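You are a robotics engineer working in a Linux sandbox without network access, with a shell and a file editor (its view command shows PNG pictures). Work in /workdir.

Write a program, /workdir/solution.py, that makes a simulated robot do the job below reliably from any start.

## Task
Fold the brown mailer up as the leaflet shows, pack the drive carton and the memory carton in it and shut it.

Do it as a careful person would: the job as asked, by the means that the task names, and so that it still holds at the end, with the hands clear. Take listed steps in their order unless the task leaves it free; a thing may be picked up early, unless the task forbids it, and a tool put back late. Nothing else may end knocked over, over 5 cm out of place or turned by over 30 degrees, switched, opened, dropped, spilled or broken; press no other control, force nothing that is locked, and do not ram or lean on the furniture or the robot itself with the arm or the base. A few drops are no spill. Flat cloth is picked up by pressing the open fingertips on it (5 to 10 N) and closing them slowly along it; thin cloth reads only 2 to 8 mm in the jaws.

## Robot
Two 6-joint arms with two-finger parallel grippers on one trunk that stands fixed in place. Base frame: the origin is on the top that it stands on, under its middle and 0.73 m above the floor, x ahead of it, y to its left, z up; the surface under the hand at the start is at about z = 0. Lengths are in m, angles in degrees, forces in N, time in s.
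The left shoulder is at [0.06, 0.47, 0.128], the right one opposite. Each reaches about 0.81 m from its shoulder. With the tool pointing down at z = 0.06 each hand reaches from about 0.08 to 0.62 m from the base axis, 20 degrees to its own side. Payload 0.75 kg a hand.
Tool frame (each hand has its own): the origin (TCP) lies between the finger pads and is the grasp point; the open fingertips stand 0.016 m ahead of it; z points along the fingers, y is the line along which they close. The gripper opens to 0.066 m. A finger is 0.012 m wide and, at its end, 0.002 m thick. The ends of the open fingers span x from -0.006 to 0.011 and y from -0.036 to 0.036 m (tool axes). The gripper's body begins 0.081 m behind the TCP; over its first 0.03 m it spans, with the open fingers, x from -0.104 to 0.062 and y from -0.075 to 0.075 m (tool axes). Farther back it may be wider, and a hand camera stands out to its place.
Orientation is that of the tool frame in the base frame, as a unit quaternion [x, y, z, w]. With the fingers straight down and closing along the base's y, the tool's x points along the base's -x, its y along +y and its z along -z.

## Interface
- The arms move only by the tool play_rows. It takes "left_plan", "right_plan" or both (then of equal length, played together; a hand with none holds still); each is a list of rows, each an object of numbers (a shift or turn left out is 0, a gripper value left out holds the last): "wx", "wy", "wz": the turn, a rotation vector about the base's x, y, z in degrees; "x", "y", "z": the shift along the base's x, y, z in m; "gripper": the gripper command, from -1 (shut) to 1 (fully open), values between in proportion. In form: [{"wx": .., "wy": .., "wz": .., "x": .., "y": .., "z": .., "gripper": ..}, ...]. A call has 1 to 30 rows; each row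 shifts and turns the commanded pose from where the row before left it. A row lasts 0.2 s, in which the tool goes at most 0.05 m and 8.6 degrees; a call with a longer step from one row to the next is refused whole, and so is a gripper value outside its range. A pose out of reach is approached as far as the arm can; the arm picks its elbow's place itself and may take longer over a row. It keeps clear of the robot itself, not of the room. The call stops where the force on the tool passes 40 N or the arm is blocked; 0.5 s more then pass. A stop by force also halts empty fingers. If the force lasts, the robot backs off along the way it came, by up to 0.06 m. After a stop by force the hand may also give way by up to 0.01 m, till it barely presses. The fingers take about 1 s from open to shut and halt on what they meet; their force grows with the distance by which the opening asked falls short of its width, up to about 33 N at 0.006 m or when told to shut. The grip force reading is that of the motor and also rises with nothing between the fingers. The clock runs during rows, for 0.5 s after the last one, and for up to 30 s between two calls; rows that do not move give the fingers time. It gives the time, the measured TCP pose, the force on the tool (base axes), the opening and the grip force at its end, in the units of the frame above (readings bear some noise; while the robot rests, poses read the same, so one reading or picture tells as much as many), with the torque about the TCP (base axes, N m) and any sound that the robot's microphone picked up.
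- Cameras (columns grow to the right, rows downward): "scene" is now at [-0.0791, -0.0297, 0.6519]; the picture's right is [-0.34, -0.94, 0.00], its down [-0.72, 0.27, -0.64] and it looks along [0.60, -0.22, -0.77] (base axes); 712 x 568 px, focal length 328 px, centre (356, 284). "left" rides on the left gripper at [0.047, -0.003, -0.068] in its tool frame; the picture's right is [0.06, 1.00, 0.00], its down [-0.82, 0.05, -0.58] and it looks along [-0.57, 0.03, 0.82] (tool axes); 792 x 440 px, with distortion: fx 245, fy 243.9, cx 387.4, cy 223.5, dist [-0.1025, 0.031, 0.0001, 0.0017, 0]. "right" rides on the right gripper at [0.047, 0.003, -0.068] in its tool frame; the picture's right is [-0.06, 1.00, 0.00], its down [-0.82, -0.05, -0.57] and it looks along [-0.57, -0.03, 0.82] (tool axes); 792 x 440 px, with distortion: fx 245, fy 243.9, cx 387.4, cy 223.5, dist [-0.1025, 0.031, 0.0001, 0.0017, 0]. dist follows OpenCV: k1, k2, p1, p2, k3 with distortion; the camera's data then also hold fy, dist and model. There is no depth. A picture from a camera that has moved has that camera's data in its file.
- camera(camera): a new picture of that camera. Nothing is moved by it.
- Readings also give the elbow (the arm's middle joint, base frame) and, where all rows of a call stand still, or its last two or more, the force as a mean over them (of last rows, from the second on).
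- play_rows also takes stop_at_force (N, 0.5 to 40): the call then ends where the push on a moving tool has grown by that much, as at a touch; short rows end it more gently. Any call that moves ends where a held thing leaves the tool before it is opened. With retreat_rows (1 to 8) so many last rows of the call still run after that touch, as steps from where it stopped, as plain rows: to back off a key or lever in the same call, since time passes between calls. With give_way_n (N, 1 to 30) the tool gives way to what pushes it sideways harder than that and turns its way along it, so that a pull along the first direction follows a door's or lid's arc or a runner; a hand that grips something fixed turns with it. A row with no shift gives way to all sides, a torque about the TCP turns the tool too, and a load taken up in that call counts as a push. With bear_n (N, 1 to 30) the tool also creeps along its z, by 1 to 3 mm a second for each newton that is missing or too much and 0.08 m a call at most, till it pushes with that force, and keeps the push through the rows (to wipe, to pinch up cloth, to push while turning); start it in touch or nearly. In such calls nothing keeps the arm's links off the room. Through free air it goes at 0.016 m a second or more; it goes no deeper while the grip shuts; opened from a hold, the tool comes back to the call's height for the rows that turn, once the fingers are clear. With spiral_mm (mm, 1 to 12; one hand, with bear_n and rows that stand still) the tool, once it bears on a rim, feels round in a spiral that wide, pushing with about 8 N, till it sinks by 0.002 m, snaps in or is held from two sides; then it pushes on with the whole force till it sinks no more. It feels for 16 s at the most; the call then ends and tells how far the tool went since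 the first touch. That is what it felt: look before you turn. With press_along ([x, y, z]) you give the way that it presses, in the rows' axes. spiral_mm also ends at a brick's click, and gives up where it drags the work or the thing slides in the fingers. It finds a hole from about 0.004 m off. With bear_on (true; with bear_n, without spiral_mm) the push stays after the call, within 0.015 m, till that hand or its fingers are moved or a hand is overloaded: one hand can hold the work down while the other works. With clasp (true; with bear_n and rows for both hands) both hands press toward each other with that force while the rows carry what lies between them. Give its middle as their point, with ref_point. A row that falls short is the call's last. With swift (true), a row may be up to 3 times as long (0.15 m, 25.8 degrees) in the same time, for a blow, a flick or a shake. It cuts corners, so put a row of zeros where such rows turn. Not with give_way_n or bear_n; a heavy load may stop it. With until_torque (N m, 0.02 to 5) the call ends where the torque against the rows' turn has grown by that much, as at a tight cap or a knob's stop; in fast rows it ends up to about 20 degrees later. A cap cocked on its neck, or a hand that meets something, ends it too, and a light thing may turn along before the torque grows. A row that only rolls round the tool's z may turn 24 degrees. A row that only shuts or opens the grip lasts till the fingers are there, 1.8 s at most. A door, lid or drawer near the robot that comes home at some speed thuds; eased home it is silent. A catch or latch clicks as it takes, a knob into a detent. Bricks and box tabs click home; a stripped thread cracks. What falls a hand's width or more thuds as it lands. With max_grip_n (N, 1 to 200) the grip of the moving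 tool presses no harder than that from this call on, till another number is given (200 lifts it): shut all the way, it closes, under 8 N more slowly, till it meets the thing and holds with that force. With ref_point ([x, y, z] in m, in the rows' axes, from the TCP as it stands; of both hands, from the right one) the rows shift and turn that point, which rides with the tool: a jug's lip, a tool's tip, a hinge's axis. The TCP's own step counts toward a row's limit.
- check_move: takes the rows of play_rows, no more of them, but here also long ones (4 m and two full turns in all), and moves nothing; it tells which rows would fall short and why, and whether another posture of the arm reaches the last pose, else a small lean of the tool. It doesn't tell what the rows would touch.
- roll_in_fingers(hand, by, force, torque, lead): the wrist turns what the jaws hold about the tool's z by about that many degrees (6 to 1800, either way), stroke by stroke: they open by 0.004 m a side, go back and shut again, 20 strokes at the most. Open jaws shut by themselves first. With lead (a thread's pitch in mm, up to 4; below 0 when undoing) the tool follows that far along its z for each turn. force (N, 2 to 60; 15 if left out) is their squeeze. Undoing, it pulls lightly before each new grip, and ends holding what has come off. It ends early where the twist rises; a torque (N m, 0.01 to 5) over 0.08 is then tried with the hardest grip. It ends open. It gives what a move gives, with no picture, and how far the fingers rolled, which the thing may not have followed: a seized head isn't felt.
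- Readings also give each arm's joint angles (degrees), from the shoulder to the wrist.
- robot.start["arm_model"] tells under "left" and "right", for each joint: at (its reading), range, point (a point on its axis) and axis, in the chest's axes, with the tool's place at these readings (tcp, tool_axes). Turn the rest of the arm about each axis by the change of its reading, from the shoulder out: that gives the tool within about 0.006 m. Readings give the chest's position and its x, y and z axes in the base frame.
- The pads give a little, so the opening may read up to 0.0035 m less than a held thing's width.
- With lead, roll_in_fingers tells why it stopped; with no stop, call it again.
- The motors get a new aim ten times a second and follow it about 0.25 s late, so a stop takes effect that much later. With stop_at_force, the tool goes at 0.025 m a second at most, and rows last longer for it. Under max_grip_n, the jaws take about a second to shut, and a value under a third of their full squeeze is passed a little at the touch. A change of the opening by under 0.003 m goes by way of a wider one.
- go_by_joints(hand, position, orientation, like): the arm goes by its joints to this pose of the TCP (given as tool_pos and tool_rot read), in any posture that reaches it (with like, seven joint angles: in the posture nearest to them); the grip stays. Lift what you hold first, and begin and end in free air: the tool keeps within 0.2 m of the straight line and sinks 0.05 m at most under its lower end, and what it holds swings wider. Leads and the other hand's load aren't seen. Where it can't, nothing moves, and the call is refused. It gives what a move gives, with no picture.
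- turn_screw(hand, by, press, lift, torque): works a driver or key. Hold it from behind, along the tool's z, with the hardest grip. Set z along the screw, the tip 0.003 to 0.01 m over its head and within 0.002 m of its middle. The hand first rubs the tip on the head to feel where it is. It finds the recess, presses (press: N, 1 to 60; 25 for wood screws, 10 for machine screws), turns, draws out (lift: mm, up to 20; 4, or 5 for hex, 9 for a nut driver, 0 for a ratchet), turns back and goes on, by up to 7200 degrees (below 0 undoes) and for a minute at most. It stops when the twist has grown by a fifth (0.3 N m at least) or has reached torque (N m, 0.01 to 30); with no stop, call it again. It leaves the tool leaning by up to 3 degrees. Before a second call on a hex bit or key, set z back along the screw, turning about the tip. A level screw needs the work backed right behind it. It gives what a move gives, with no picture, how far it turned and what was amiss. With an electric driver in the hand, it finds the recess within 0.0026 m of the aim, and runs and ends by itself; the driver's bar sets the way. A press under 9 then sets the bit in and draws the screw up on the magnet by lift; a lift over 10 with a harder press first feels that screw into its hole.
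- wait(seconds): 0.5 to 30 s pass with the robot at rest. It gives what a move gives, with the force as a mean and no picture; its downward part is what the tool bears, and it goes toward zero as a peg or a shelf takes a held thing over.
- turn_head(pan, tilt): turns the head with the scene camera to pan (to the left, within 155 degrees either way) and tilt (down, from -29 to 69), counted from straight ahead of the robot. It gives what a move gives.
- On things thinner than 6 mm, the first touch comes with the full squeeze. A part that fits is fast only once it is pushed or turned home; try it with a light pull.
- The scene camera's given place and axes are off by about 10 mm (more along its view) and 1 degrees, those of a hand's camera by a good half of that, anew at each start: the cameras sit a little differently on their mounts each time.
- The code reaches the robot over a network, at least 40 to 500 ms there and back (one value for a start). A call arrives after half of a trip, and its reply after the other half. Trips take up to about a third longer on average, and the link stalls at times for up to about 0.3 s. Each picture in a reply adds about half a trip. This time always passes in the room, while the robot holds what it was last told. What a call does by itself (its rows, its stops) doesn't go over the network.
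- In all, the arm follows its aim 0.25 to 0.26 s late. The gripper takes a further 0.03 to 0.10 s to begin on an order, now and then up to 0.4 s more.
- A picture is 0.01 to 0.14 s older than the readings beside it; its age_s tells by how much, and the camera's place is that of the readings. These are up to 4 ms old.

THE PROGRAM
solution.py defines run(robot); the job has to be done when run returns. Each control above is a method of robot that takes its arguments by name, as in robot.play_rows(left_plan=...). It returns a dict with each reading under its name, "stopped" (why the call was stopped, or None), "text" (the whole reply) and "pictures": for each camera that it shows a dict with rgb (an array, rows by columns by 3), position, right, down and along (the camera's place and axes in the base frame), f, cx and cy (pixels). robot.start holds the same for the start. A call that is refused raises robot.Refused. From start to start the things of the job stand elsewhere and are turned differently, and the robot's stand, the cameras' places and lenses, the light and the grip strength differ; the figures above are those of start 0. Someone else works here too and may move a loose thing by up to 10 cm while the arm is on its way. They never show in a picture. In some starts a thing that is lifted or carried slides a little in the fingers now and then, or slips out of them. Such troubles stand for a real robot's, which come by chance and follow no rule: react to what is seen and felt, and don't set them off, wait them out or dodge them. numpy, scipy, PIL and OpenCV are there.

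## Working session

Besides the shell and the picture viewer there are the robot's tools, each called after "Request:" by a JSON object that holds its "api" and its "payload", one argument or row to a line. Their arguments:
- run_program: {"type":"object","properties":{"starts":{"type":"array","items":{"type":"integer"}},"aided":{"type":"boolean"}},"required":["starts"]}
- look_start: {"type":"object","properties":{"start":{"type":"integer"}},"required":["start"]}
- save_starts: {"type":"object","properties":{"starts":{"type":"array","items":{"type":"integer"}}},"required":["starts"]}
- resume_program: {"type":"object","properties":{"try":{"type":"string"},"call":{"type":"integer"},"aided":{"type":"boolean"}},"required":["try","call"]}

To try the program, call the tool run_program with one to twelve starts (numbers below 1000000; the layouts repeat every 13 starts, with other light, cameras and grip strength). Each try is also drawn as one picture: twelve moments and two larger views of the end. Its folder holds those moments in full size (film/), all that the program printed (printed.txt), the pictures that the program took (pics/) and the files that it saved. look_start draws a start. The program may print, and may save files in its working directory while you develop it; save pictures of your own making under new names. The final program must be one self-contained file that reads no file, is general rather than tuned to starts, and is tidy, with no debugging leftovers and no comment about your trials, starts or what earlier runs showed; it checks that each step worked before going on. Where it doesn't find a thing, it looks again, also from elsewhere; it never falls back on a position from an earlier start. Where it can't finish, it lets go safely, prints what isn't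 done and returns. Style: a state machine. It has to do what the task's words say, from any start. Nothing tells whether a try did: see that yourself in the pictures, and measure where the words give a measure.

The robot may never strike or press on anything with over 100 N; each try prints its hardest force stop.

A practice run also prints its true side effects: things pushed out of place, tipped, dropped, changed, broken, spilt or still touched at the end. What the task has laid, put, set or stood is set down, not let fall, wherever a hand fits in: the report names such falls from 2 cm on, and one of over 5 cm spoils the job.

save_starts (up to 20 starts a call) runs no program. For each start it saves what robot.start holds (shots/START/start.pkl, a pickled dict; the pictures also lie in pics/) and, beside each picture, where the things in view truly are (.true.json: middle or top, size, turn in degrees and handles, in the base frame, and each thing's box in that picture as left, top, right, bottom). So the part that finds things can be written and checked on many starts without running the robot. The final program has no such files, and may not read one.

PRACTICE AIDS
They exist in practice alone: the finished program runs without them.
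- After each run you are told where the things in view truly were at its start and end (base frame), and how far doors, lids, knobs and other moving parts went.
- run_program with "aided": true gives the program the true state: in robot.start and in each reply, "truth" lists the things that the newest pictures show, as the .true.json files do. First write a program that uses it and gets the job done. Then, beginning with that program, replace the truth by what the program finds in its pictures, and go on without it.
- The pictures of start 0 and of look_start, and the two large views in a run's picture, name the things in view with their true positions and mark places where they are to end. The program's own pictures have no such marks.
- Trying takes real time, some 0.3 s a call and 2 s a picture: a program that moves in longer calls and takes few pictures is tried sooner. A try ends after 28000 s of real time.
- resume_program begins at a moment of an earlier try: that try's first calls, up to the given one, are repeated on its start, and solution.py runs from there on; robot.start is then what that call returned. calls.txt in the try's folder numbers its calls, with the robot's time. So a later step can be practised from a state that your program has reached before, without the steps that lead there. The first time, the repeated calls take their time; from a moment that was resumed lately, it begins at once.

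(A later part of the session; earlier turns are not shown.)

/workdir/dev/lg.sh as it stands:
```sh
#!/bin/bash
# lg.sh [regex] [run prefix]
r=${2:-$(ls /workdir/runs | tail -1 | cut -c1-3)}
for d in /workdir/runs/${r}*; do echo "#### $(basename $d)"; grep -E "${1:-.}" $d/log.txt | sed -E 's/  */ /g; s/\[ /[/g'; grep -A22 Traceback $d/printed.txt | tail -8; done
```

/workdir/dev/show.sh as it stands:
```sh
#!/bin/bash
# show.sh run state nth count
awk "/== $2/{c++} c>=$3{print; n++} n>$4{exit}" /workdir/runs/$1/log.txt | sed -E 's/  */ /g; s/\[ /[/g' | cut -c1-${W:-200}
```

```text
truly, parts that move: brown mailer left inner wall turns from 90 (shut) to 0 (open) degrees: 0 at the start, -0.1 to 107.5 on the way, 98.1 at the end; brown mailer right front ear turns from 90 (shut) to 0 (open) degrees: -0 at the start, -0 to 165 on the way, 89.7 at the end; brown mailer left lid wing turns from 90 (shut) to 0 (open) degrees: 0 at the start, 0 to 96.3 on the way, 89 at the end; brown mailer left back ear turns from 90 (shut) to 0 (open) degrees: 0 at the start, 0 to 150 on the way, 89.5 at the end; brown mailer left wall top turns from 90 (shut) to 0 (open) degrees: 0 at the start, 0 to 99.2 on the way, 81.1 at the end; brown mailer left outer wall turns from 90 (shut) to 0 (open) degrees: -0 at the start, -3.3 to 90.4 on the way, 89.6 at the end; brown mailer right wall top turns from 90 (shut) to 0 (open) degrees: 0 at the start, 0 to 90.1 on the way, 79.4 at the end; brown mailer right inner wall turns from 90 (shut) to 0 (open) degrees: 0 at the start, 0 to 109.9 on the way, 99.8 at the end
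tuck_flap: the tuck flap is not behind the front wall
tuck_flap: the tuck flap is not behind the front wall
The mailer is folded, packed and shut.

start 33: the program ran to its end; ended at 736 s after 310 calls; force stops 0; side effects: none; picture: runs/095_start33/film.png
truly, at the start (base frame, m): brown mailer middle [0.337, 0.013, 0.002], turned 102.0 degrees; drive carton middle [0.238, -0.361, 0.013], turned -138.0 degrees; brown mailer inside top [0.333, 0.012, 0.003], turned 102.0 degrees; memory carton middle [0.305, -0.435, 0.013], turned -138.0 degrees; brown mailer back wall middle [0.248, -0.005, 0.002], turned to -0.0 degrees (shut 90.0, open 0.0); brown mailer right back ear middle [0.225, 0.114, 0.002], turned to 0.0 degrees (shut 90.0, open 0.0); brown mailer right outer wall middle [0.311, 0.14, 0.002], turned to -0.0 degrees (shut 90.0, open 0.0); brown mailer front wall middle [0.425, 0.031, 0.002], turned to 0.0 degrees (shut 90.0, open 0.0); brown mailer left back ear middle [0.274, -0.124, 0.002], turned to 0.0 degrees (shut 90.0, open 0.0); brown mailer lid middle [0.161, -0.023, 0.002], turned to -0.0 degrees (shut 90.0, open 0.0); brown mailer left outer wall middle [0.363, -0.114, 0.002], turned to -0.0 degrees (shut 90.0, open 0.0); brown mailer right wall top middle [0.304, 0.175, 0.002], turned to 0.0 degrees (shut 90.0, open 0.0); brown mailer right lid wing middle [0.138, 0.085, 0.002], turned to 0.0 degrees (shut 90.0, open 0.0); brown mailer right front ear middle [0.4, 0.15, 0.002], turned to -0.0 degrees (shut 90.0, open 0.0); brown mailer left wall top middle [0.37, -0.149, 0.002], turned to 0.0 degrees (shut 90.0, open 0.0); brown mailer left lid wing middle [0.182, -0.131, 0.002], turned to 0.0 degrees (shut 90.0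, open 0.0)
truly, at the end (base frame, m): brown mailer middle [0.226, 0.01, 0.002], turned 77.0 degrees; brown mailer right wall top middle [0.248, 0.103, 0.065], turned to 79.4 degrees (shut 90.0, open 0.0); order tray middle [0.271, -0.398, 0.006], turned -138.0 degrees; brown mailer right outer wall middle [0.249, 0.106, 0.033], turned to 89.6 degrees (shut 90.0, open 0.0); brown mailer right inner wall middle [0.247, 0.099, 0.035], turned to 99.8 degrees (shut 90.0, open 0.0); brown mailer right front ear middle [0.283, 0.094, 0.035], turned to 89.8 degrees (shut 90.0, open 0.0); brown mailer left wall top middle [0.205, -0.083, 0.065], turned to 81.2 degrees (shut 90.0, open 0.0); brown mailer left front ear middle [0.24, -0.091, 0.035], turned to 89.8 degrees (shut 90.0, open 0.0); brown mailer left outer wall middle [0.204, -0.086, 0.033], turned to 89.6 degrees (shut 90.0, open 0.0); brown mailer left inner wall middle [0.206, -0.079, 0.035], turned to 98.0 degrees (shut 90.0, open 0.0); brown mailer lid middle [0.222, 0.011, 0.062], turned to 94.7 degrees (shut 90.0, open 0.0); brown mailer back wall middle [0.168, 0.024, 0.033], turned to 87.6 degrees (shut 90.0, open 0.0); brown mailer tuck flap middle [0.28, -0.002, 0.032], turned to 84.4 degrees (shut 90.0, open 0.0); brown mailer front wall middle [0.287, -0.004, 0.033], turned to 83.3 degrees (shut 90.0, open 0.0)
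truly, parts that move: brown mailer back wall turns from 90 (shut) to 0 (open) degrees: -0 at the start, -0.1 to 130 on the way, 87.6 at the end; brown mailer right back ear turns from 90 (shut) to 0 (open) degrees: 0 at the start, 0 to 145.5 on the way, 89.5 at the end; brown mailer right outer wall turns from 90 (shut) to 0 (open) degrees: -0 at the start, -7.7 to 90.4 on the way, 89.6 at the end; brown mailer front wall turns from 90 (shut) to 0 (open) degrees: 0 at the start, 0 to 89.4 on the way, 83.3 at the end; brown mailer left back ear turns from 90 (shut) to 0 (open) degrees: 0 at the start, 0 to 148.7 on the way, 89.5 at the end; brown mailer lid turns from 90 (shut) to 0 (open) degrees: -0 at the start, -5.5 to 94.7 on the way, 94.7 at the end; brown mailer left outer wall turns from 90 (shut) to 0 (open) degrees: -0 at the start, -2.1 to 90.4 on the way, 89.6 at the end; brown mailer right wall top turns from 90 (shut) to 0 (open) degrees: 0 at the start, 0 to 89.2 on the way, 79.4 at the end
The mailer is folded, packed and shut.

start 36: the program ran to its end; ended at 688 s after 312 calls; force stops 0; side effects: none; picture: runs/095_start36/film.png
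truly, at the start (base frame, m): brown mailer middle [0.331, 0.054, 0.002], turned 88.0 degrees; drive carton middle [0.14, -0.302, 0.013], turned -94.0 degrees; brown mailer inside top [0.327, 0.054, 0.003], turned 88.0 degrees; memory carton middle [0.24, -0.309, 0.013], turned -94.0 degrees; brown mailer front wall middle [0.422, 0.05, 0.002], turned to -0.0 degrees (shut 90.0, open 0.0); brown mailer back wall middle [0.241, 0.058, 0.002], turned to -0.0 degrees (shut 90.0, open 0.0); brown mailer left outer wall middle [0.326, -0.076, 0.002], turned to -0.0 degrees (shut 90.0, open 0.0); brown mailer right outer wall middle [0.337, 0.184, 0.002], turned to -0.0 degrees (shut 90.0, open 0.0); brown mailer left front ear middle [0.415, -0.071, 0.002], turned to -0.0 degrees (shut 90.0, open 0.0); brown mailer right front ear middle [0.426, 0.171, 0.002], turned to -0.0 degrees (shut 90.0, open 0.0); brown mailer left back ear middle [0.237, -0.063, 0.002], turned to 0.0 degrees (shut 90.0, open 0.0); brown mailer right back ear middle [0.248, 0.179, 0.002], turned to 0.0 degrees (shut 90.0, open 0.0); brown mailer left wall top middle [0.324, -0.111, 0.002], turned to 0.0 degrees (shut 90.0, open 0.0); brown mailer right wall top middle [0.339, 0.219, 0.002], turned to 0.0 degrees (shut 90.0, open 0.0); brown mailer lid middle [0.152, 0.062, 0.002], turned to -0.0 degrees (shut 90.0, open 0.0); brown mailer left inner wall middle [0.323, -0.145, 0.002], turned to 0.0 degrees (shut 90.0, open 0.0)
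truly, at the end (base frame, m): brown mailer middle [0.229, 0.017, 0.002], turned 79.0 degrees; brown mailer right wall top middle [0.248, 0.111, 0.065], turned to 81.7 degrees (shut 90.0, open 0.0); order tray middle [0.19, -0.306, 0.006], turned -94.0 degrees; brown mailer right outer wall middle [0.248, 0.114, 0.033], turned to 89.6 degrees (shut 90.0, open 0.0); brown mailer right inner wall middle [0.247, 0.107, 0.035], turned to 97.6 degrees (shut 90.0, open 0.0); brown mailer right front ear middle [0.283, 0.104, 0.035], turned to 89.9 degrees (shut 90.0, open 0.0); brown mailer left wall top middle [0.211, -0.076, 0.065], turned to 80.2 degrees (shut 90.0, open 0.0); brown mailer left front ear middle [0.247, -0.083, 0.035], turned to 89.9 degrees (shut 90.0, open 0.0); brown mailer left outer wall middle [0.21, -0.079, 0.033], turned to 89.6 degrees (shut 90.0, open 0.0); brown mailer left inner wall middle [0.212, -0.072, 0.035], turned to 99.1 degrees (shut 90.0, open 0.0); brown mailer lid middle [0.226, 0.018, 0.062], turned to 93.5 degrees (shut 90.0, open 0.0); brown mailer back wall middle [0.171, 0.029, 0.033], turned to 88.8 degrees (shut 90.0, open 0.0); brown mailer tuck flap middle [0.283, 0.007, 0.032], turned to 85.7 degrees (shut 90.0, open 0.0); brown mailer front wall middle [0.291, 0.005, 0.033], turned to 83.3 degrees (shut 90.0, open 0.0)
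truly, parts that move: brown mailer front wall turns from 90 (shut) to 0 (open) degrees: -0 at the start, -0 to 89.6 on the way, 83.3 at the end; brown mailer back wall turns from 90 (shut) to 0 (open) degrees: -0 at the start, -0.1 to 129.4 on the way, 88.8 at the end; brown mailer left outer wall turns from 90 (shut) to 0 (open) degrees: -0 at the start, -0.3 to 90.4 on the way, 89.6 at the end; brown mailer right outer wall turns from 90 (shut) to 0 (open) degrees: -0 at the start, -7.7 to 90.4 on the way, 89.6 at the end; brown mailer left front ear turns from 90 (shut) to 0 (open) degrees: -0 at the start, -4.8 to 166.1 on the way, 89.9 at the end; brown mailer right front ear turns from 90 (shut) to 0 (open) degrees: -0 at the start, -0 to 152.4 on the way, 89.9 at the end; brown mailer left back ear turns from 90 (shut) to 0 (open) degrees: 0 at the start, 0 to 149 on the way, 89.5 at the end; brown mailer right back ear turns from 90 (shut) to 0 (open) degrees: 0 at the start, 0 to 165.9 on the way, 89.5 at the end
The mailer is folded, packed and shut.

start 37: the program ran to its end; ended at 627 s after 308 calls; force stops 0; side effects: none; picture: runs/095_start37/film.png
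truly, at the start (base frame, m): brown mailer middle [0.255, 0.075, 0.002], turned 70.0 degrees; drive carton middle [0.23, -0.284, 0.013], turned -150.0 degrees; brown mailer inside top [0.251, 0.076, 0.003], turned 70.0 degrees; memory carton middle [0.28, -0.371, 0.013], turned -150.0 degrees; brown mailer front wall middle [0.34, 0.044, 0.002], turned to 0.0 degrees (shut 90.0, open 0.0); brown mailer left front ear middle [0.297, -0.07, 0.002], turned to -0.0 degrees (shut 90.0, open 0.0); brown mailer right front ear middle [0.381, 0.158, 0.002], turned to -0.0 degrees (shut 90.0, open 0.0); brown mailer left outer wall middle [0.21, -0.047, 0.002], turned to -0.0 degrees (shut 90.0, open 0.0); brown mailer right outer wall middle [0.3, 0.197, 0.002], turned to -0.0 degrees (shut 90.0, open 0.0); brown mailer left wall top middle [0.198, -0.08, 0.002], turned to 0.0 degrees (shut 90.0, open 0.0); brown mailer back wall middle [0.17, 0.106, 0.002], turned to -0.0 degrees (shut 90.0, open 0.0); brown mailer right wall top middle [0.312, 0.23, 0.002], turned to 0.0 degrees (shut 90.0, open 0.0); brown mailer left inner wall middle [0.186, -0.112, 0.002], turned to 0.0 degrees (shut 90.0, open 0.0); order tray middle [0.255, -0.328, 0.006], turned -150.0 degrees; brown mailer left back ear middle [0.129, -0.008, 0.002], turned to 0.0 degrees (shut 90.0, open 0.0); brown mailer right back ear middle [0.213, 0.22, 0.002], turned to 0.0 degrees (shut 90.0, open 0.0)
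truly, at the end (base frame, m): brown mailer middle [0.238, 0.014, 0.002], turned 76.0 degrees; order tray middle [0.254, -0.328, 0.006], turned -150.0 degrees; brown mailer right wall top middle [0.26, 0.107, 0.065], turned to 80.5 degrees (shut 90.0, open 0.0); brown mailer right outer wall middle [0.261, 0.11, 0.033], turned to 89.6 degrees (shut 90.0, open 0.0); brown mailer right inner wall middle [0.259, 0.103, 0.035], turned to 98.7 degrees (shut 90.0, open 0.0); brown mailer right front ear middle [0.295, 0.098, 0.035], turned to 89.7 degrees (shut 90.0, open 0.0); brown mailer left wall top middle [0.216, -0.078, 0.065], turned to 82.0 degrees (shut 90.0, open 0.0); brown mailer left front ear middle [0.251, -0.086, 0.035], turned to 89.8 degrees (shut 90.0, open 0.0); brown mailer left outer wall middle [0.215, -0.081, 0.033], turned to 89.6 degrees (shut 90.0, open 0.0); brown mailer left inner wall middle [0.216, -0.074, 0.034], turned to 97.3 degrees (shut 90.0, open 0.0); brown mailer left lid wing middle [0.213, -0.07, 0.039], turned to 89.0 degrees (shut 90.0, open 0.0); brown mailer lid middle [0.234, 0.015, 0.062], turned to 94.3 degrees (shut 90.0, open 0.0); brown mailer back wall middle [0.179, 0.029, 0.033], turned to 88.0 degrees (shut 90.0, open 0.0); brown mailer front wall middle [0.299, 0.0, 0.033], turned to 83.4 degrees (shut 90.0, open 0.0); brown mailer tuck flap middle [0.291, 0.002, 0.032], turned to 84.8 degrees (shut 90.0, open 0.0)
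truly, parts that move: brown mailer front wall turns from 90 (shut) to 0 (open) degrees: 0 at the start, 0 to 91.2 on the way, 83.4 at the end; brown mailer left front ear turns from 90 (shut) to 0 (open) degrees: -0 at the start, -0.5 to 164.3 on the way, 89.8 at the end; brown mailer right front ear turns from 90 (shut) to 0 (open) degrees: -0 at the start, -0 to 153.6 on the way, 89.7 at the end; brown mailer left outer wall turns from 90 (shut) to 0 (open) degrees: -0 at the start, -0.2 to 90.4 on the way, 89.6 at the end; brown mailer right outer wall turns from 90 (shut) to 0 (open) degrees: -0 at the start, -5.1 to 90.4 on the way, 89.6 at the end; brown mailer left wall top turns from 90 (shut) to 0 (open) degrees: 0 at the start, 0 to 99 on the way, 82 at the end; brown mailer back wall turns from 90 (shut) to 0 (open) degrees: -0 at the start, -0 to 125.6 on the way, 88 at the end; brown mailer right wall top turns from 90 (shut) to 0 (open) degrees: 0 at the start, 0 to 88.1 on the way, 80.5 at the end
The mailer is folded, packed and shut.

start 38: the program ran to its end; ended at 626 s after 312 calls; force stops 0; side effects: none; picture: runs/095_start38/film.png
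truly, at the start (base frame, m): brown mailer middle [0.215, 0.014, 0.002], turned 103.0 degrees; drive carton middle [0.262, -0.32, 0.013], turned 93.0 degrees; brown mailer inside top [0.211, 0.013, 0.003], turned 103.0 degrees; memory carton middle [0.162, -0.324, 0.013], turned 93.0 degrees; order tray middle [0.212, -0.322, 0.006], turned 93.0 degrees; brown mailer left inner wall middle [0.261, -0.179, 0.002], turned to 0.0 degrees (shut 90.0, open 0.0); brown mailer left wall top middle [0.253, -0.146, 0.002], turned to 0.0 degrees (shut 90.0, open 0.0); brown mailer right front ear middle [0.274, 0.153, 0.002], turned to -0.0 degrees (shut 90.0, open 0.0); brown mailer right inner wall middle [0.17, 0.208, 0.002], turned to 0.0 degrees (shut 90.0, open 0.0); brown mailer left front ear middle [0.33, -0.083, 0.002], turned to -0.0 degrees (shut 90.0, open 0.0); brown mailer left outer wall middle [0.245, -0.112, 0.002], turned to -0.0 degrees (shut 90.0, open 0.0); brown mailer right wall top middle [0.178, 0.175, 0.002], turned to 0.0 degrees (shut 90.0, open 0.0)
truly, at the end (base frame, m): brown mailer middle [0.241, 0.01, 0.002], turned 78.0 degrees; order tray middle [0.212, -0.322, 0.006], turned 93.0 degrees; brown mailer right wall top middle [0.261, 0.104, 0.065], turned to 79.2 degrees (shut 90.0, open 0.0); brown mailer right outer wall middle [0.261, 0.107, 0.033], turned to 89.6 degrees (shut 90.0, open 0.0); brown mailer right inner wall middle [0.26, 0.1, 0.035], turned to 100.0 degrees (shut 90.0, open 0.0); brown mailer right front ear middle [0.296, 0.096, 0.035], turned to 89.8 degrees (shut 90.0, open 0.0); brown mailer left wall top middle [0.222, -0.083, 0.065], turned to 80.0 degrees (shut 90.0, open 0.0); brown mailer left front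 ear middle [0.258, -0.09, 0.035], turned to 89.8 degrees (shut 90.0, open 0.0); brown mailer left outer wall middle [0.222, -0.086, 0.033], turned to 89.6 degrees (shut 90.0, open 0.0); brown mailer left inner wall middle [0.223, -0.079, 0.035], turned to 99.3 degrees (shut 90.0, open 0.0); brown mailer lid middle [0.237, 0.011, 0.062], turned to 94.9 degrees (shut 90.0, open 0.0); brown mailer back wall middle [0.182, 0.022, 0.033], turned to 87.4 degrees (shut 90.0, open 0.0); brown mailer tuck flap middle [0.295, -0.001, 0.032], turned to 84.1 degrees (shut 90.0, open 0.0); brown mailer front wall middle [0.303, -0.002, 0.033], turned to 83.2 degrees (shut 90.0, open 0.0)
truly, parts that move: brown mailer left inner wall turns from 90 (shut) to 0 (open) degrees: 0 at the start, 0 to 113.6 on the way, 99.3 at the end; brown mailer left wall top turns from 90 (shut) to 0 (open) degrees: 0 at the start, 0 to 98.7 on the way, 80 at the end; brown mailer right front ear turns from 90 (shut) to 0 (open) degrees: -0 at the start, -0 to 153.6 on the way, 89.8 at the end; brown mailer right inner wall turns from 90 (shut) to 0 (open) degrees: 0 at the start, 0 to 109.9 on the way, 100 at the end; brown mailer left front ear turns from 90 (shut) to 0 (open) degrees: -0 at the start, -6 to 164.6 on the way, 89.8 at the end; brown mailer left outer wall turns from 90 (shut) to 0 (open) degrees: -0 at the start, -1 to 90.5 on the way, 89.6 at the end; brown mailer right wall top turns from 90 (shut) to 0 (open) degrees: 0 at the start, 0 to 88.4 on the way, 79.2 at the end; brown mailer right outer wall turns from 90 (shut) to 0 (open) degrees: -0 at the start, -7.9 to 90.5 on the way, 89.6 at the end
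The mailer is folded, packed and shut.

start 39: the program ran to its end; ended at 689 s after 319 calls; force stops 0; side effects: none; picture: runs/095_start39/film.png
truly, at the start (base frame, m): brown mailer middle [0.326, 0.081, 0.002], turned 98.0 degrees; drive carton middle [0.239, -0.296, 0.013], turned -128.0 degrees; brown mailer inside top [0.322, 0.081, 0.003], turned 98.0 degrees; memory carton middle [0.318, -0.357, 0.013], turned -128.0 degrees; brown mailer back wall middle [0.236, 0.068, 0.002], turned to -0.0 degrees (shut 90.0, open 0.0); brown mailer left back ear middle [0.255, -0.051, 0.002], turned to 0.0 degrees (shut 90.0, open 0.0); brown mailer left outer wall middle [0.344, -0.047, 0.002], turned to -0.0 degrees (shut 90.0, open 0.0); brown mailer front wall middle [0.415, 0.095, 0.002], turned to 0.0 degrees (shut 90.0, open 0.0); brown mailer left wall top middle [0.35, -0.082, 0.002], turned to 0.0 degrees (shut 90.0, open 0.0); brown mailer lid middle [0.148, 0.055, 0.002], turned to -0.0 degrees (shut 90.0, open 0.0); brown mailer left lid wing middle [0.163, -0.054, 0.002], turned to 0.0 degrees (shut 90.0, open 0.0); brown mailer left front ear middle [0.431, -0.025, 0.002], turned to -0.0 degrees (shut 90.0, open 0.0); brown mailer right back ear middle [0.22, 0.188, 0.002], turned to 0.0 degrees (shut 90.0, open 0.0); brown mailer right outer wall middle [0.307, 0.21, 0.002], turned to -0.0 degrees (shut 90.0, open 0.0); brown mailer left inner wall middle [0.355, -0.116, 0.002], turned to 0.0 degrees (shut 90.0, open 0.0); brown mailer right lid wing middle [0.131, 0.164, 0.002], turned to 0.0 degrees (shut 90.0, open 0.0)
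truly, at the end (base frame, m): brown mailer middle [0.222, 0.007, 0.002], turned 78.0 degrees; order tray middle [0.278, -0.326, 0.006], turned -128.0 degrees; brown mailer right wall top middle [0.242, 0.1, 0.065], turned to 80.0 degrees (shut 90.0, open 0.0); brown mailer right outer wall middle [0.243, 0.103, 0.033], turned to 89.6 degrees (shut 90.0, open 0.0); brown mailer right front ear middle [0.278, 0.092, 0.035], turned to 89.8 degrees (shut 90.0, open 0.0); brown mailer right inner wall middle [0.242, 0.096, 0.035], turned to 99.2 degrees (shut 90.0, open 0.0); brown mailer left wall top middle [0.202, -0.087, 0.065], turned to 80.4 degrees (shut 90.0, open 0.0); brown mailer left front ear middle [0.238, -0.094, 0.035], turned to 89.9 degrees (shut 90.0, open 0.0); brown mailer left outer wall middle [0.201, -0.09, 0.033], turned to 89.6 degrees (shut 90.0, open 0.0); brown mailer left inner wall middle [0.203, -0.083, 0.035], turned to 98.8 degrees (shut 90.0, open 0.0); brown mailer left lid wing middle [0.201, -0.078, 0.039], turned to 89.0 degrees (shut 90.0, open 0.0); brown mailer lid middle [0.219, 0.007, 0.062], turned to 93.5 degrees (shut 90.0, open 0.0); brown mailer front wall middle [0.283, -0.007, 0.033], turned to 83.3 degrees (shut 90.0, open 0.0); brown mailer tuck flap middle [0.276, -0.005, 0.032], turned to 85.7 degrees (shut 90.0, open 0.0); brown mailer back wall middle [0.164, 0.019, 0.033], turned to 88.8 degrees (shut 90.0, open 0.0)
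truly, parts that move: brown mailer back wall turns from 90 (shut) to 0 (open) degrees: -0 at the start, -0 to 129.6 on the way, 88.8 at the end; brown mailer left back ear turns from 90 (shut) to 0 (open) degrees: 0 at the start, 0 to 151.6 on the way, 89.5 at the end; brown mailer left outer wall turns from 90 (shut) to 0 (open) degrees: -0 at the start, -0.2 to 90.4 on the way, 89.6 at the end; brown mailer front wall turns from 90 (shut) to 0 (open) degrees: 0 at the start, 0 to 89 on the way, 83.3 at the end; brown mailer left wall top turns from 90 (shut) to 0 (open) degrees: 0 at the start, 0 to 96.6 on the way, 80.4 at the end; brown mailer lid turns from 90 (shut) to 0 (open) degrees: -0 at the start, -3.9 to 93.5 on the way, 93.5 at the end; brown mailer left lid wing turns from 90 (shut) to 0 (open) degrees: 0 at the start, 0 to 93.9 on the way, 89 at the end; brown mailer left front ear turns from 90 (shut) to 0 (open) degrees: -0 at the start, -1.4 to 168.5 on the way, 89.9 at the end
The mailer is folded, packed and shut.

start 40: the program ran to its end; ended at 616 s after 290 calls; force stops 0; side effects: none; picture: runs/095_start40/film.png
truly, at the start (base frame, m): brown mailer middle [0.221, 0.018, 0.002], turned 58.0 degrees; drive carton middle [0.23, -0.295, 0.013], turned -134.0 degrees; brown mailer inside top [0.218, 0.02, 0.003], turned 58.0 degrees; memory carton middle [0.302, -0.365, 0.013], turned -134.0 degrees; brown mailer front wall middle [0.298, -0.03, 0.002], turned to 0.0 degrees (shut 90.0, open 0.0); brown mailer right front ear middle [0.361, 0.074, 0.002], turned to -0.0 degrees (shut 90.0, open 0.0); brown mailer right outer wall middle [0.29, 0.128, 0.002], turned to -0.0 degrees (shut 90.0, open 0.0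); brown mailer left front ear middle [0.232, -0.132, 0.002], turned to -0.0 degrees (shut 90.0, open 0.0); brown mailer right wall top middle [0.309, 0.158, 0.002], turned to 0.0 degrees (shut 90.0, open 0.0); brown mailer back wall middle [0.144, 0.067, 0.002], turned to -0.0 degrees (shut 90.0, open 0.0); brown mailer left outer wall middle [0.152, -0.092, 0.002], turned to -0.0 degrees (shut 90.0, open 0.0); brown mailer right back ear middle [0.21, 0.168, 0.002], turned to 0.0 degrees (shut 90.0, open 0.0); brown mailer right inner wall middle [0.327, 0.187, 0.002], turned to 0.0 degrees (shut 90.0, open 0.0); brown mailer left wall top middle [0.133, -0.121, 0.002], turned to 0.0 degrees (shut 90.0, open 0.0); brown mailer left back ear middle [0.081, -0.037, 0.002], turned to 0.0 degrees (shut 90.0, open 0.0); brown mailer left inner wall middle [0.115, -0.15, 0.002], turned to 0.0 degrees (shut 90.0, open 0.0)
truly, at the end (base frame, m): brown mailer middle [0.227, 0.014, 0.002], turned 77.0 degrees; order tray middle [0.27, -0.333, 0.006], turned -136.0 degrees; brown mailer right wall top middle [0.247, 0.107, 0.065], turned to 81.5 degrees (shut 90.0, open 0.0); brown mailer right outer wall middle [0.248, 0.11, 0.033], turned to 89.6 degrees (shut 90.0, open 0.0); brown mailer right inner wall middle [0.247, 0.103, 0.035], turned to 97.8 degrees (shut 90.0, open 0.0); brown mailer right front ear middle [0.283, 0.099, 0.035], turned to 89.8 degrees (shut 90.0, open 0.0); brown mailer left wall top middle [0.206, -0.079, 0.065], turned to 82.3 degrees (shut 90.0, open 0.0); brown mailer left front ear middle [0.241, -0.086, 0.035], turned to 89.8 degrees (shut 90.0, open 0.0); brown mailer left outer wall middle [0.205, -0.082, 0.033], turned to 89.6 degrees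 (shut 90.0, open 0.0); brown mailer left inner wall middle [0.207, -0.075, 0.034], turned to 97.0 degrees (shut 90.0, open 0.0); brown mailer lid middle [0.222, 0.015, 0.062], turned to 95.1 degrees (shut 90.0, open 0.0); brown mailer back wall middle [0.168, 0.027, 0.033], turned to 87.2 degrees (shut 90.0, open 0.0); brown mailer tuck flap middle [0.28, 0.002, 0.032], turned to 83.9 degrees (shut 90.0, open 0.0); brown mailer front wall middle [0.288, 0.0, 0.033], turned to 83.4 degrees (shut 90.0, open 0.0)
truly, parts that move: brown mailer front wall turns from 90 (shut) to 0 (open) degrees: 0 at the start, 0 to 89.8 on the way, 83.4 at the end; brown mailer right front ear turns from 90 (shut) to 0 (open) degrees: -0 at the start, -0 to 162.9 on the way, 89.8 at the end; brown mailer right outer wall turns from 90 (shut) to 0 (open) degrees: -0 at the start, -4.7 to 90.4 on the way, 89.6 at the end; brown mailer left front ear turns from 90 (shut) to 0 (open) degrees: -0 at the start, -0.8 to 163.7 on the way, 89.8 at the end; brown mailer right wall top turns from 90 (shut) to 0 (open) degrees: 0 at the start, 0 to 89.6 on the way, 81.5 at the end; brown mailer back wall turns from 90 (shut) to 0 (open) degrees: -0 at the start, -0.1 to 126.9 on the way, 87.2 at the end; brown mailer left outer wall turns from 90 (shut) to 0 (open) degrees: -0 at the start, -0.2 to 90.4 on the way, 89.6 at the end; brown mailer right back ear turns from 90 (shut) to 0 (open) degrees: 0 at the start, 0 to 148.8 on the way, 89.5 at the end
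The mailer is folded, packed and shut.

start 41: the program ran to its end; ended at 907 s after 384 calls; force stops 0; side effects: none; picture: runs/095_start41/film.png
truly, at the start (base frame, m): brown mailer middle [0.324, 0.054, 0.002], turned 74.0 degrees; drive carton middle [0.316, -0.419, 0.013], turned 103.0 degrees; brown mailer inside top [0.32, 0.056, 0.003], turned 74.0 degrees; memory carton middle [0.218, -0.441, 0.013], turned 103.0 degrees; brown mailer left outer wall middle [0.288, -0.071, 0.002], turned to -0.0 degrees (shut 90.0, open 0.0); brown mailer back wall middle [0.236, 0.079, 0.002], turned to -0.0 degrees (shut 90.0, open 0.0); brown mailer left back ear middle [0.205, -0.038, 0.002], turned to 0.0 degrees (shut 90.0, open 0.0); brown mailer left wall top middle [0.279, -0.104, 0.002], turned to 0.0 degrees (shut 90.0, open 0.0); brown mailer front wall middle [0.41, 0.03, 0.002], turned to 0.0 degrees (shut 90.0, open 0.0); brown mailer left front ear middle [0.376, -0.086, 0.002], turned to -0.0 degrees (shut 90.0, open 0.0); brown mailer left inner wall middle [0.269, -0.137, 0.002], turned to 0.0 degrees (shut 90.0, open 0.0); order tray middle [0.267, -0.43, 0.006], turned 103.0 degrees; brown mailer lid middle [0.151, 0.104, 0.002], turned to -0.0 degrees (shut 90.0, open 0.0); brown mailer left lid wing middle [0.12, -0.002, 0.002], turned to 0.0 degrees (shut 90.0, open 0.0); brown mailer right outer wall middle [0.359, 0.18, 0.002], turned to -0.0 degrees (shut 90.0, open 0.0); brown mailer right back ear middle [0.271, 0.195, 0.002], turned to 0.0 degrees (shut 90.0, open 0.0)
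truly, at the end (base frame, m): brown mailer middle [0.251, 0.002, 0.002], turned 77.0 degrees; drive carton middle [0.262, 0.03, 0.012], turned -12.0 degrees; brown mailer right wall top middle [0.272, 0.095, 0.065], turned to 79.7 degrees (shut 90.0, open 0.0); brown mailer left wall top middle [0.229, -0.091, 0.065], turned to 81.1 degrees (shut 90.0, open 0.0); order tray middle [0.26, -0.431, 0.006], turned 103.0 degrees; brown mailer left front ear middle [0.265, -0.099, 0.035], turned to 89.9 degrees (shut 90.0, open 0.0); brown mailer right lid wing middle [0.271, 0.087, 0.048], turned to 88.8 degrees (shut 90.0, open 0.0); brown mailer right outer wall middle [0.273, 0.098, 0.033], turned to 89.6 degrees (shut 90.0, open 0.0); brown mailer right inner wall middle [0.271, 0.091, 0.035], turned to 99.6 degrees (shut 90.0, open 0.0); brown mailer left lid wing middle [0.231, -0.084, 0.048], turned to 88.8 degrees (shut 90.0, open 0.0); brown mailer left outer wall middle [0.229, -0.094, 0.033], turned to 89.6 degrees (shut 90.0, open 0.0); brown mailer right front ear middle [0.308, 0.086, 0.035], turned to 89.8 degrees (shut 90.0, open 0.0); brown mailer left inner wall middle [0.23, -0.087, 0.035], turned to 98.2 degrees (shut 90.0, open 0.0); brown mailer lid middle [0.248, 0.002, 0.071], turned to 84.4 degrees (shut 90.0, open 0.0); brown mailer tuck flap middle [0.305, -0.011, 0.05], turned to 92.0 degrees (shut 90.0, open 0.0); brown mailer front wall middle [0.312, -0.012, 0.033], turned to 83.3 degrees (shut 90.0, open 0.0)
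truly, parts that move: brown mailer left outer wall turns from 90 (shut) to 0 (open) degrees: -0 at the start, -2.7 to 90.4 on the way, 89.6 at the end; brown mailer back wall turns from 90 (shut) to 0 (open) degrees: -0 at the start, -0 to 126.7 on the way, 88.9 at the end; brown mailer left back ear turns from 90 (shut) to 0 (open) degrees: 0 at the start, 0 to 147.9 on the way, 89.5 at the end; brown mailer left wall top turns from 90 (shut) to 0 (open) degrees: 0 at the start, 0 to 98.9 on the way, 81.1 at the end; brown mailer front wall turns from 90 (shut) to 0 (open) degrees: 0 at the start, 0 to 89.5 on the way, 83.3 at the end; brown mailer left front ear turns from 90 (shut) to 0 (open) degrees: -0 at the start, -1.3 to 164.8 on the way, 89.9 at the end; brown mailer left inner wall turns from 90 (shut) to 0 (open) degrees: 0 at the start, 0 to 109.9 on the way, 98.2 at the end; brown mailer lid turns from 90 (shut) to 0 (open) degrees: -0 at the start, -4.1 to 84.8 on the way, 84.4 at the end
fetch: a hand does not get where it should: right hand out of reach, approached as far as the arm can: row 1 (row 1: the arm would meet the robot's body; short by 0.016 m and 2.0 degrees)
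press_lid: the lid does not stay shut
press_lid: the lid does not stay shut
press_lid: the lid does not stay shut
press_lid: the lid does not stay shut
press_lid: the lid does not stay shut
Not done: lid
```

```bash
cd /workdir; W=170 dev/show.sh 095_start41 fetch 1 100 | grep -vE 'withdraw|leave_lid' | cut -c1-160 | head -82
```

```text
193 == fetch clock 483
194 mv fetch+2 L[24 286 188] e[0 -3 -2] F[-8 5 -7] o54.9 R[35 -282 192] e[2 -1 2] F[9 9 4] o54.6
195 look fetch+3 fit 1.23 (256 -3 y-0.9 t0 l0 r0) err [2 0 0] [0 0 0]
198 mv fetch+11 R[60 -397 134] e[0 0 0] F[14 4 3] o66.1
201 mv fetch+11 R[63 -394 75] e[3 1 1] F[-11 -3 0] o66.1
206 mv fetch+21 R[61 -397 40] e[1 0 2] F[0 -2 -10] o66.1
207 mv fetch+22 R[57 -398 9] e[-3 -1 -1] F[0 -1 7] o66.1
208 mv fetch+24 R[57 -397 9] e[-3 0 -1] F[0 0 6] o52.4
209 mv fetch+27 R[68 -396 123] e[8 1 -1] F[2 0 -10] o52.4
209 == stow clock 508
210 mv stow+5 R[37 -150 122] e[-3 0 -3] F[-7 -14 -4] o52.4
213 mv stow+7 R[15 30 82] e[0 0 0] F[9 28 0] o52.4
214 carton dri [0 28 88 2 0]
214 look stow+7 fit 1.22 (256 -3 y-0.9 t0 l0 r0) err [2 0 0] [0 0 0]
215 mv stow+9 R[17 30 51] e[2 0 11] F[1 4 6] o52.4
219 mv stow+10 R[15 31 16] e[2 1 -1] F[-1 -3 -7] o52.4
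223 mv stow+11 R[5 29 11] e[1 -1 -1] F[6 12 -6] o52.4
224 mv stow+12 R[6 31 14] e[2 1 2] F[4 11 -6] o60.0
225 mv stow+14 R[27 31 118] e[-3 1 8] F[-12 -27 -9] o60.0
226 carton dri [0 31 12 3 0]
226 look stow+15 fit 1.23 (244 -7 y-2.8 t0 l0 r0) err [2 -1 0] [0 0 0]
228 mv stow+17 R[40 -170 153] e[0 0 3] F[7 14 4] o60.0
228 == fetch clock 542
229 mv fetch+2 L[23 297 187] e[-3 3 -3] F[9 -9 4] o54.9 R[53 -274 192] e[-1 2 2] F[9 10 3] o60.0
230 look fetch+3 fit 1.23 (245 -7 y-2.9 t0 l0 r0) err [2 -1 0] [0 0 0]
233 mv fetch+11 R[-9 -417 134] e[0 -1 0] F[11 3 3] o66.2
235 mv fetch+11 R[-14 -415 75] e[-2 0 1] F[1 -1 8] o66.2
239 mv fetch+21 R[-11 -415 38] e[1 1 0] F[3 1 -1] o66.2
240 !! fetch+22 ['right hand out of reach, approached as far as the arm can: row 2 (row ']
241 !! fetch+22 ['right hand out of reach, approached as far as the arm can: row 1 (row ']
242 !! fetch+22 ['right hand out of reach, approached as far as the arm can: row 1 (row ']
PRINT fetch: a hand does not get where it should: right hand out of reach, approached as far as the arm can: row 1 (row 1: the arm would meet the robot's body; 
242 == recover clock 560
247 look recover+25 fit 1.23 (245 -7 y-2.9 t0 l0 r0) err [2 -1 0] [0 0 0]
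247 == press_tabs clock 568
247 == fetch clock 568
248 mv fetch+2 L[25 294 189] e[-1 0 -1] F[-9 6 -8] o54.9 R[55 -274 190] e[0 1 0] F[-5 -8 -4] o66.2
249 look fetch+3 fit 1.23 (245 -7 y-2.9 t0 l0 r0) err [2 -1 0] [0 0 0]
251 mv fetch+11 R[-13 -420 133] e[-1 -1 -1] F[10 6 2] o66.2
253 mv fetch+11 R[-14 -415 74] e[-1 1 0] F[1 0 7] o66.2
255 mv fetch+21 R[-12 -415 38] e[0 0 0] F[0 2 8] o66.2
256 mv fetch+22 R[-11 -415 14] e[1 0 4] F[-4 -2 31] o63.8
257 mv fetch+24 R[-9 -414 12] e[3 1 2] F[0 -2 16] o46.4
258 mv fetch+27 R[-12 -416 122] e[0 0 -2] F[0 2 -10] o46.4
258 == stow clock 588
259 mv stow+5 R[40 -151 123] e[0 -1 -2] F[-7 -13 -5] o46.4
263 mv stow+7 R[15 -34 81] e[0 1 -1] F[4 9 -5] o46.6
264 carton mem [-1 -35 84 -3 13]
264 look stow+7 fit 1.21 (244 -7 y-2.9 t0 l0 r0) err [2 -1 0] [0 0 0]
265 mv stow+9 R[17 -36 46] e[2 -1 6] F[2 2 7] o46.6
269 mv stow+10 R[11 -36 16] e[-2 -1 -1] F[7 17 -2] o46.3
272 mv stow+11 R[4 -34 14] e[0 1 2] F[6 3 12] o45.8
273 mv stow+12 R[-3 -36 7] e[-7 -1 -5] F[-1 -2 5] o51.7
274 mv stow+14 R[32 -35 107] e[2 0 -3] F[-1 -1 -10] o51.7
275 carton mem [-11 -37 12 -2 0]
275 look stow+15 fit 1.22 (242 -9 y-3.7 t0 l0 r0) err [2 0 0] [0 0 0]
277 mv stow+17 R[40 -171 153] e[0 -1 3] F[7 14 5] o51.7
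277 == fetch clock 619
278 mv fetch+2 L[22 298 187] e[-2 2 -3] F[8 -7 3] o54.9 R[59 -272 191] e[-2 0 1] F[8 10 4] o51.7
279 look fetch+3 fit 1.21 (243 -9 y-3.7 t0 l0 r0) err [2 0 0] [0 0 1]
279 == fold_wings clock 620
280 look fold_wings+5 fit 1.23 (243 -9 y-3.6 t0 l0 r0) err [2 0 0] [0 0 1]
281 mv fold_wings+6 L[-59 128 182] e[0 2 -2] F[2 0 6] o40.1 R[-58 -127 184] e[2 -2 0] F[1 2 7] o39.7
282 look fold_wings+6 fit 1.22 (243 -9 y-3.7 t0 l0 r0) err [2 0 0] [0 0 0]
283 mv fold_wings+8 L[-60 117 139] e[0 -1 0] F[1 0 6] o40.1 R[-61 -117 139] e[-2 1 -1] F[1 1 7] o39.7
284 mv fold_wings+9 L[-60 117 138] e[-1 -1 -1] F[1 1 8] o1.9/33 R[-61 -117 137] e[-2 1 -3] F[1 3 9] o1.5/33
285 mv fold_wings+12 L[-42 84 142] e[1 -1 0] F[-5 18 -5] o2.0/32 R[-41 -84 140] e[1 1 -2] F[-5 -20 -6] o1.5/33
286 mv fold_wings+14 L[14 87 90] e[-1 1 -2] F[-14 16 3] o2.0/33 R[17 -85 88] e[1 1 -4] F[-18 -19 0] o1.5/33
287 look fold_wings+16 fit 1.17 (232 0 y0.6 t0 l0 r0) err [3 -1 0] [0 0 0] l.w=90/88 r.w=90/88
287 == turn_box clock 643
291 mv turn_box+4 R[-5 -81 87] e[1 0 -5] r[-1 0 0] F[14 12 -1] o1.6/33
292 mv turn_box+5 L[42 190 173] e[2 0 3] F[1 1 -6] o35.8
293 carton dri [2 31 12 2 0]
293 carton mem [-9 -40 12 -3 0]
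293 look turn_box+6 fit 1.21 (242 7 y-19.7 t0 l0 r0) err [2 1 0] [0 0 1] Lid=49/53
293 == grip_flap clock 655
295 mv grip_flap+3 L[61 102 157] e[-1 -1 0] F[-9 1 8] o49.8
299 mv grip_flap+5 L[61 75 155] e[-1 2 -1] F[10 -3 -10] o49.8
300 mv grip_flap+6 L[60 74 158] e[-2 1 2] F[8 -4 0] o1.7/33
304 mv grip_flap+12 L[53 72 172] e[1 -1 3] F[-5 3 -3] o1.7/33
305 carton dri [4 31 12 2 1]
305 carton mem [-7 -40 12 -4 1]
```

```bash
cd /workdir && dev/lg.sh 'carton (dri|mem)' 09[35] | awk '/^####/{printf "\n%s ",$2; next} {gsub(/[][]/,""); if ($6<20) printf "%s%s:%s,%s ", substr($3,1,1), $1, $4, $5}'; echo; W=170 dev/show.sh 095_start32 grip_flap 1 90 | grep -E 'look|tuck_flap\+(5|14) |grip_flap\+(6|12)|==' 
```

```text
093_start13 d261:-6,29 m289:-7,-37 d309:-4,30 m309:-5,-35 m332:-4,-38 d338:-4,29 m338:-5,-38 
093_start14 d216:-1,30 m242:-10,-33 m263:-10,-34 m288:-8,-34 m294:-10,-35 
093_start15 d329:-6,31 
093_start17 d224:-5,30 m250:-7,-38 d263:-3,30 d269:-5,32 m269:-8,-36 d292:-4,31 d298:-5,33 
093_start19 d222:-5,30 m267:-4,-35 m282:-5,-35 m300:-3,-35 d305:-4,32 d308:-6,31 d311:-4,30 m311:-2,-36 m323:-4,-37 
093_start20 d291:-5,29 m323:-8,-38 d354:-4,31 m359:-6,-37 d368:-2,29 m368:-5,-39 d371:-4,29 m371:-6,-40 d374:-2,30 m374:-5,-39 d377:-1,29 m380:-3,-40 d386:-2,28 m386:-4,-41 d425:0,29 d434:0,28 m434:-3,-43 d437:0,28 m437:-3,-44 
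093_start21 d234:1,27 m263:-7,-36 d285:2,30 m285:-6,-34 d309:2,28 m309:-6,-37 d328:0,30 
093_start22 d233:-5,30 m268:-1,-34 d291:-5,32 m291:0,-32 d323:-3,32 m329:2,-33 
093_start25 d214:-5,29 m241:-9,-32 d285:-3,29 m285:-8,-32 d288:-3,28 m288:-8,-35 d294:-4,30 
093_start29 d226:-6,31 m252:-10,-34 d272:-5,33 m295:-9,-35 d298:-3,31 d301:-4,33 m345:-10,-36 
095_start28 d234:-2,28 m282:-12,-35 m298:-11,-36 d304:2,26 m304:-8,-37 
095_start31 d210:-5,30 m240:-7,-37 m259:-5,-38 d281:-3,28 m281:-4,-40 
095_start32 d219:-3,31 m247:-10,-35 m271:-9,-37 d296:-2,29 m296:-6,-40 d327:0,28 m327:-5,-43 m352:-6,-45 d360:-1,26 
095_start33 d227:-5,31 m252:-11,-35 m300:-9,-36 
095_start36 d229:-5,25 m261:-10,-39 d292:-3,25 
095_start37 d229:-5,29 m256:-7,-36 m298:-7,-38 
095_start38 d232:-5,29 m261:-9,-38 d273:-5,29 m302:-8,-39 
095_start39 d229:-4,31 m266:-3,-35 d281:-4,31 m281:-2,-35 d287:-4,31 m287:-2,-34 
095_start40 d213:-6,28 m241:-6,-35 d253:-4,29 m259:-4,-35 d268:-5,30 d280:-4,28 m280:-5,-39 
095_start41 d226:0,31 m275:-11,-37 d293:2,31 m293:-9,-40 d305:4,31 m305:-7,-40 d315:5,31 
271 == grip_flap clock 620
276 mv grip_flap+6 L[60 70 160] e[0 -3 0] F[-4 2 6] o2.3/23
280 mv grip_flap+12 L[49 73 168] e[-3 0 -1] F[-10 2 4] o1.9/23
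281 look grip_flap+13 fit 1.23 (245 10 y-21.7 t0 l0 r0) err [2 0 -1] [-1 0 0] Lid=45/51
281 == tuck_flap clock 639
285 mv tuck_flap+5 L[43 79 104] e[1 6 -4] F[-11 4 0] o4.6/23
286 mv tuck_flap+14 L[53 71 86] e[2 -2 15] F[-13 5 12] o7.8/23 R[-27 3 85] e[0 3 9] F[0 -1 13] o0.3
288 mv tuck_flap+14 L[52 72 78] e[1 -1 7] F[-14 4 1] o6.2/23 R[-26 4 85] e[1 4 9] F[3 0 11] o0.3
290 mv tuck_flap+14 L[54 72 81] e[2 -1 10] F[-13 3 2] o8.0/23 R[-25 5 86] e[2 5 11] F[4 -3 9] o0.3
295 mv look_at_lid+2 L[98 137 133] e[3 2 -2] F[5 0 -5] o65.4
297 look look_at_lid+3 fit 1.25 (198 25 y-12.9 t0 l0 r0) err [-1 0 0] [0 0 0] Lid=80/81 Flap=58/57
297 == recover clock 686
302 mv look_at_lid+2 L[101 134 136] e[6 -1 1] F[-13 2 -1] o65.4
304 look look_at_lid+3 fit 1.18 (195 15 y-12.7 t0 l0 r0) err [0 0 0] [0 0 -1] Lid=63/64 Flap=53/52
304 == grip_flap clock 710
308 mv grip_flap+6 L[79 72 98] e[1 -1 1] F[-6 6 8] o1.8/23
309 mv grip_flap+12 L[59 73 135] e[-3 0 -2] F[-10 2 5] o1.8/23
310 look grip_flap+13 fit 1.30 (240 10 y-20.7 t0 l0 r0) err [2 1 -1] [-1 0 0] Lid=49/50 Flap=50/52
310 == tuck_flap clock 730
316 mv tuck_flap+5 L[42 78 103] e[0 5 -6] F[-10 3 -1] o3.6/23
317 mv tuck_flap+14 L[53 71 83] e[2 -2 12] F[-13 5 9] o6.2/22 R[-26 3 91] e[1 3 15] F[0 1 12] o0.3
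319 mv tuck_flap+14 L[52 71 78] e[1 -2 7] F[-13 3 2] o5.4/23 R[-26 3 91] e[1 3 15] F[0 1 10] o0.3
321 mv tuck_flap+14 L[53 72 80] e[2 -1 9] F[-14 2 2] o7.1/23 R[-25 4 92] e[2 4 16] F[3 -5 8] o0.3
326 mv look_at_lid+2 L[98 135 135] e[3 0 0] F[7 0 -4] o66.0
328 look look_at_lid+3 fit 1.20 (185 25 y-15.1 t0 l0 r0) err [-1 0 0] [0 0 -1] Lid=75/76 Flap=59/56
328 == recover clock 775
333 mv look_at_lid+2 L[100 135 135] e[5 0 0] F[-13 3 -2] o66.0
335 look look_at_lid+3 fit 1.20 (184 20 y-14.9 t0 l0 r0) err [-1 0 0] [0 0 -1] Lid=63/64 Flap=59/57
335 == grip_flap clock 800
338 mv grip_flap+6 L[76 71 94] e[0 -2 0] F[-7 4 5] o2.0/22
339 mv grip_flap+12 L[60 74 131] e[-1 1 -2] F[-11 2 5] o2.0/23
340 look grip_flap+13 fit 1.30 (241 8 y-19.9 t0 l0 r0) err [3 0 0] [-1 0 0] Lid=49/50 Flap=54/57
340 == tuck_flap clock 820
346 mv tuck_flap+5 L[43 78 103] e[1 5 -6] F[-9 4 -1] o3.6/24
347 mv tuck_flap+14 L[51 72 75] e[0 -1 5] F[-13 5 3] o4.8/23 R[-28 0 84] e[-2 0 8] F[1 0 10] o0.3
351 mv look_at_lid+2 L[99 135 135] e[4 0 0] F[11 0 -3] o65.4
353 look look_at_lid+3 fit 1.20 (227 14 y-13.1 t0 l0 r0) err [-2 0 0] [0 0 -1] B=86/87 Lid=76/76 Flap=92/79
353 == press_lid clock 853
359 mv look_at_lid+2 L[96 137 137] e[1 2 2] F[-11 5 0] o65.9
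361 look look_at_lid+3 fit 1.25 (228 14 y-12.9 t0 l0 r0) err [-1 0 0] [0 0 0] Lid=96/93 Flap=83/91
```

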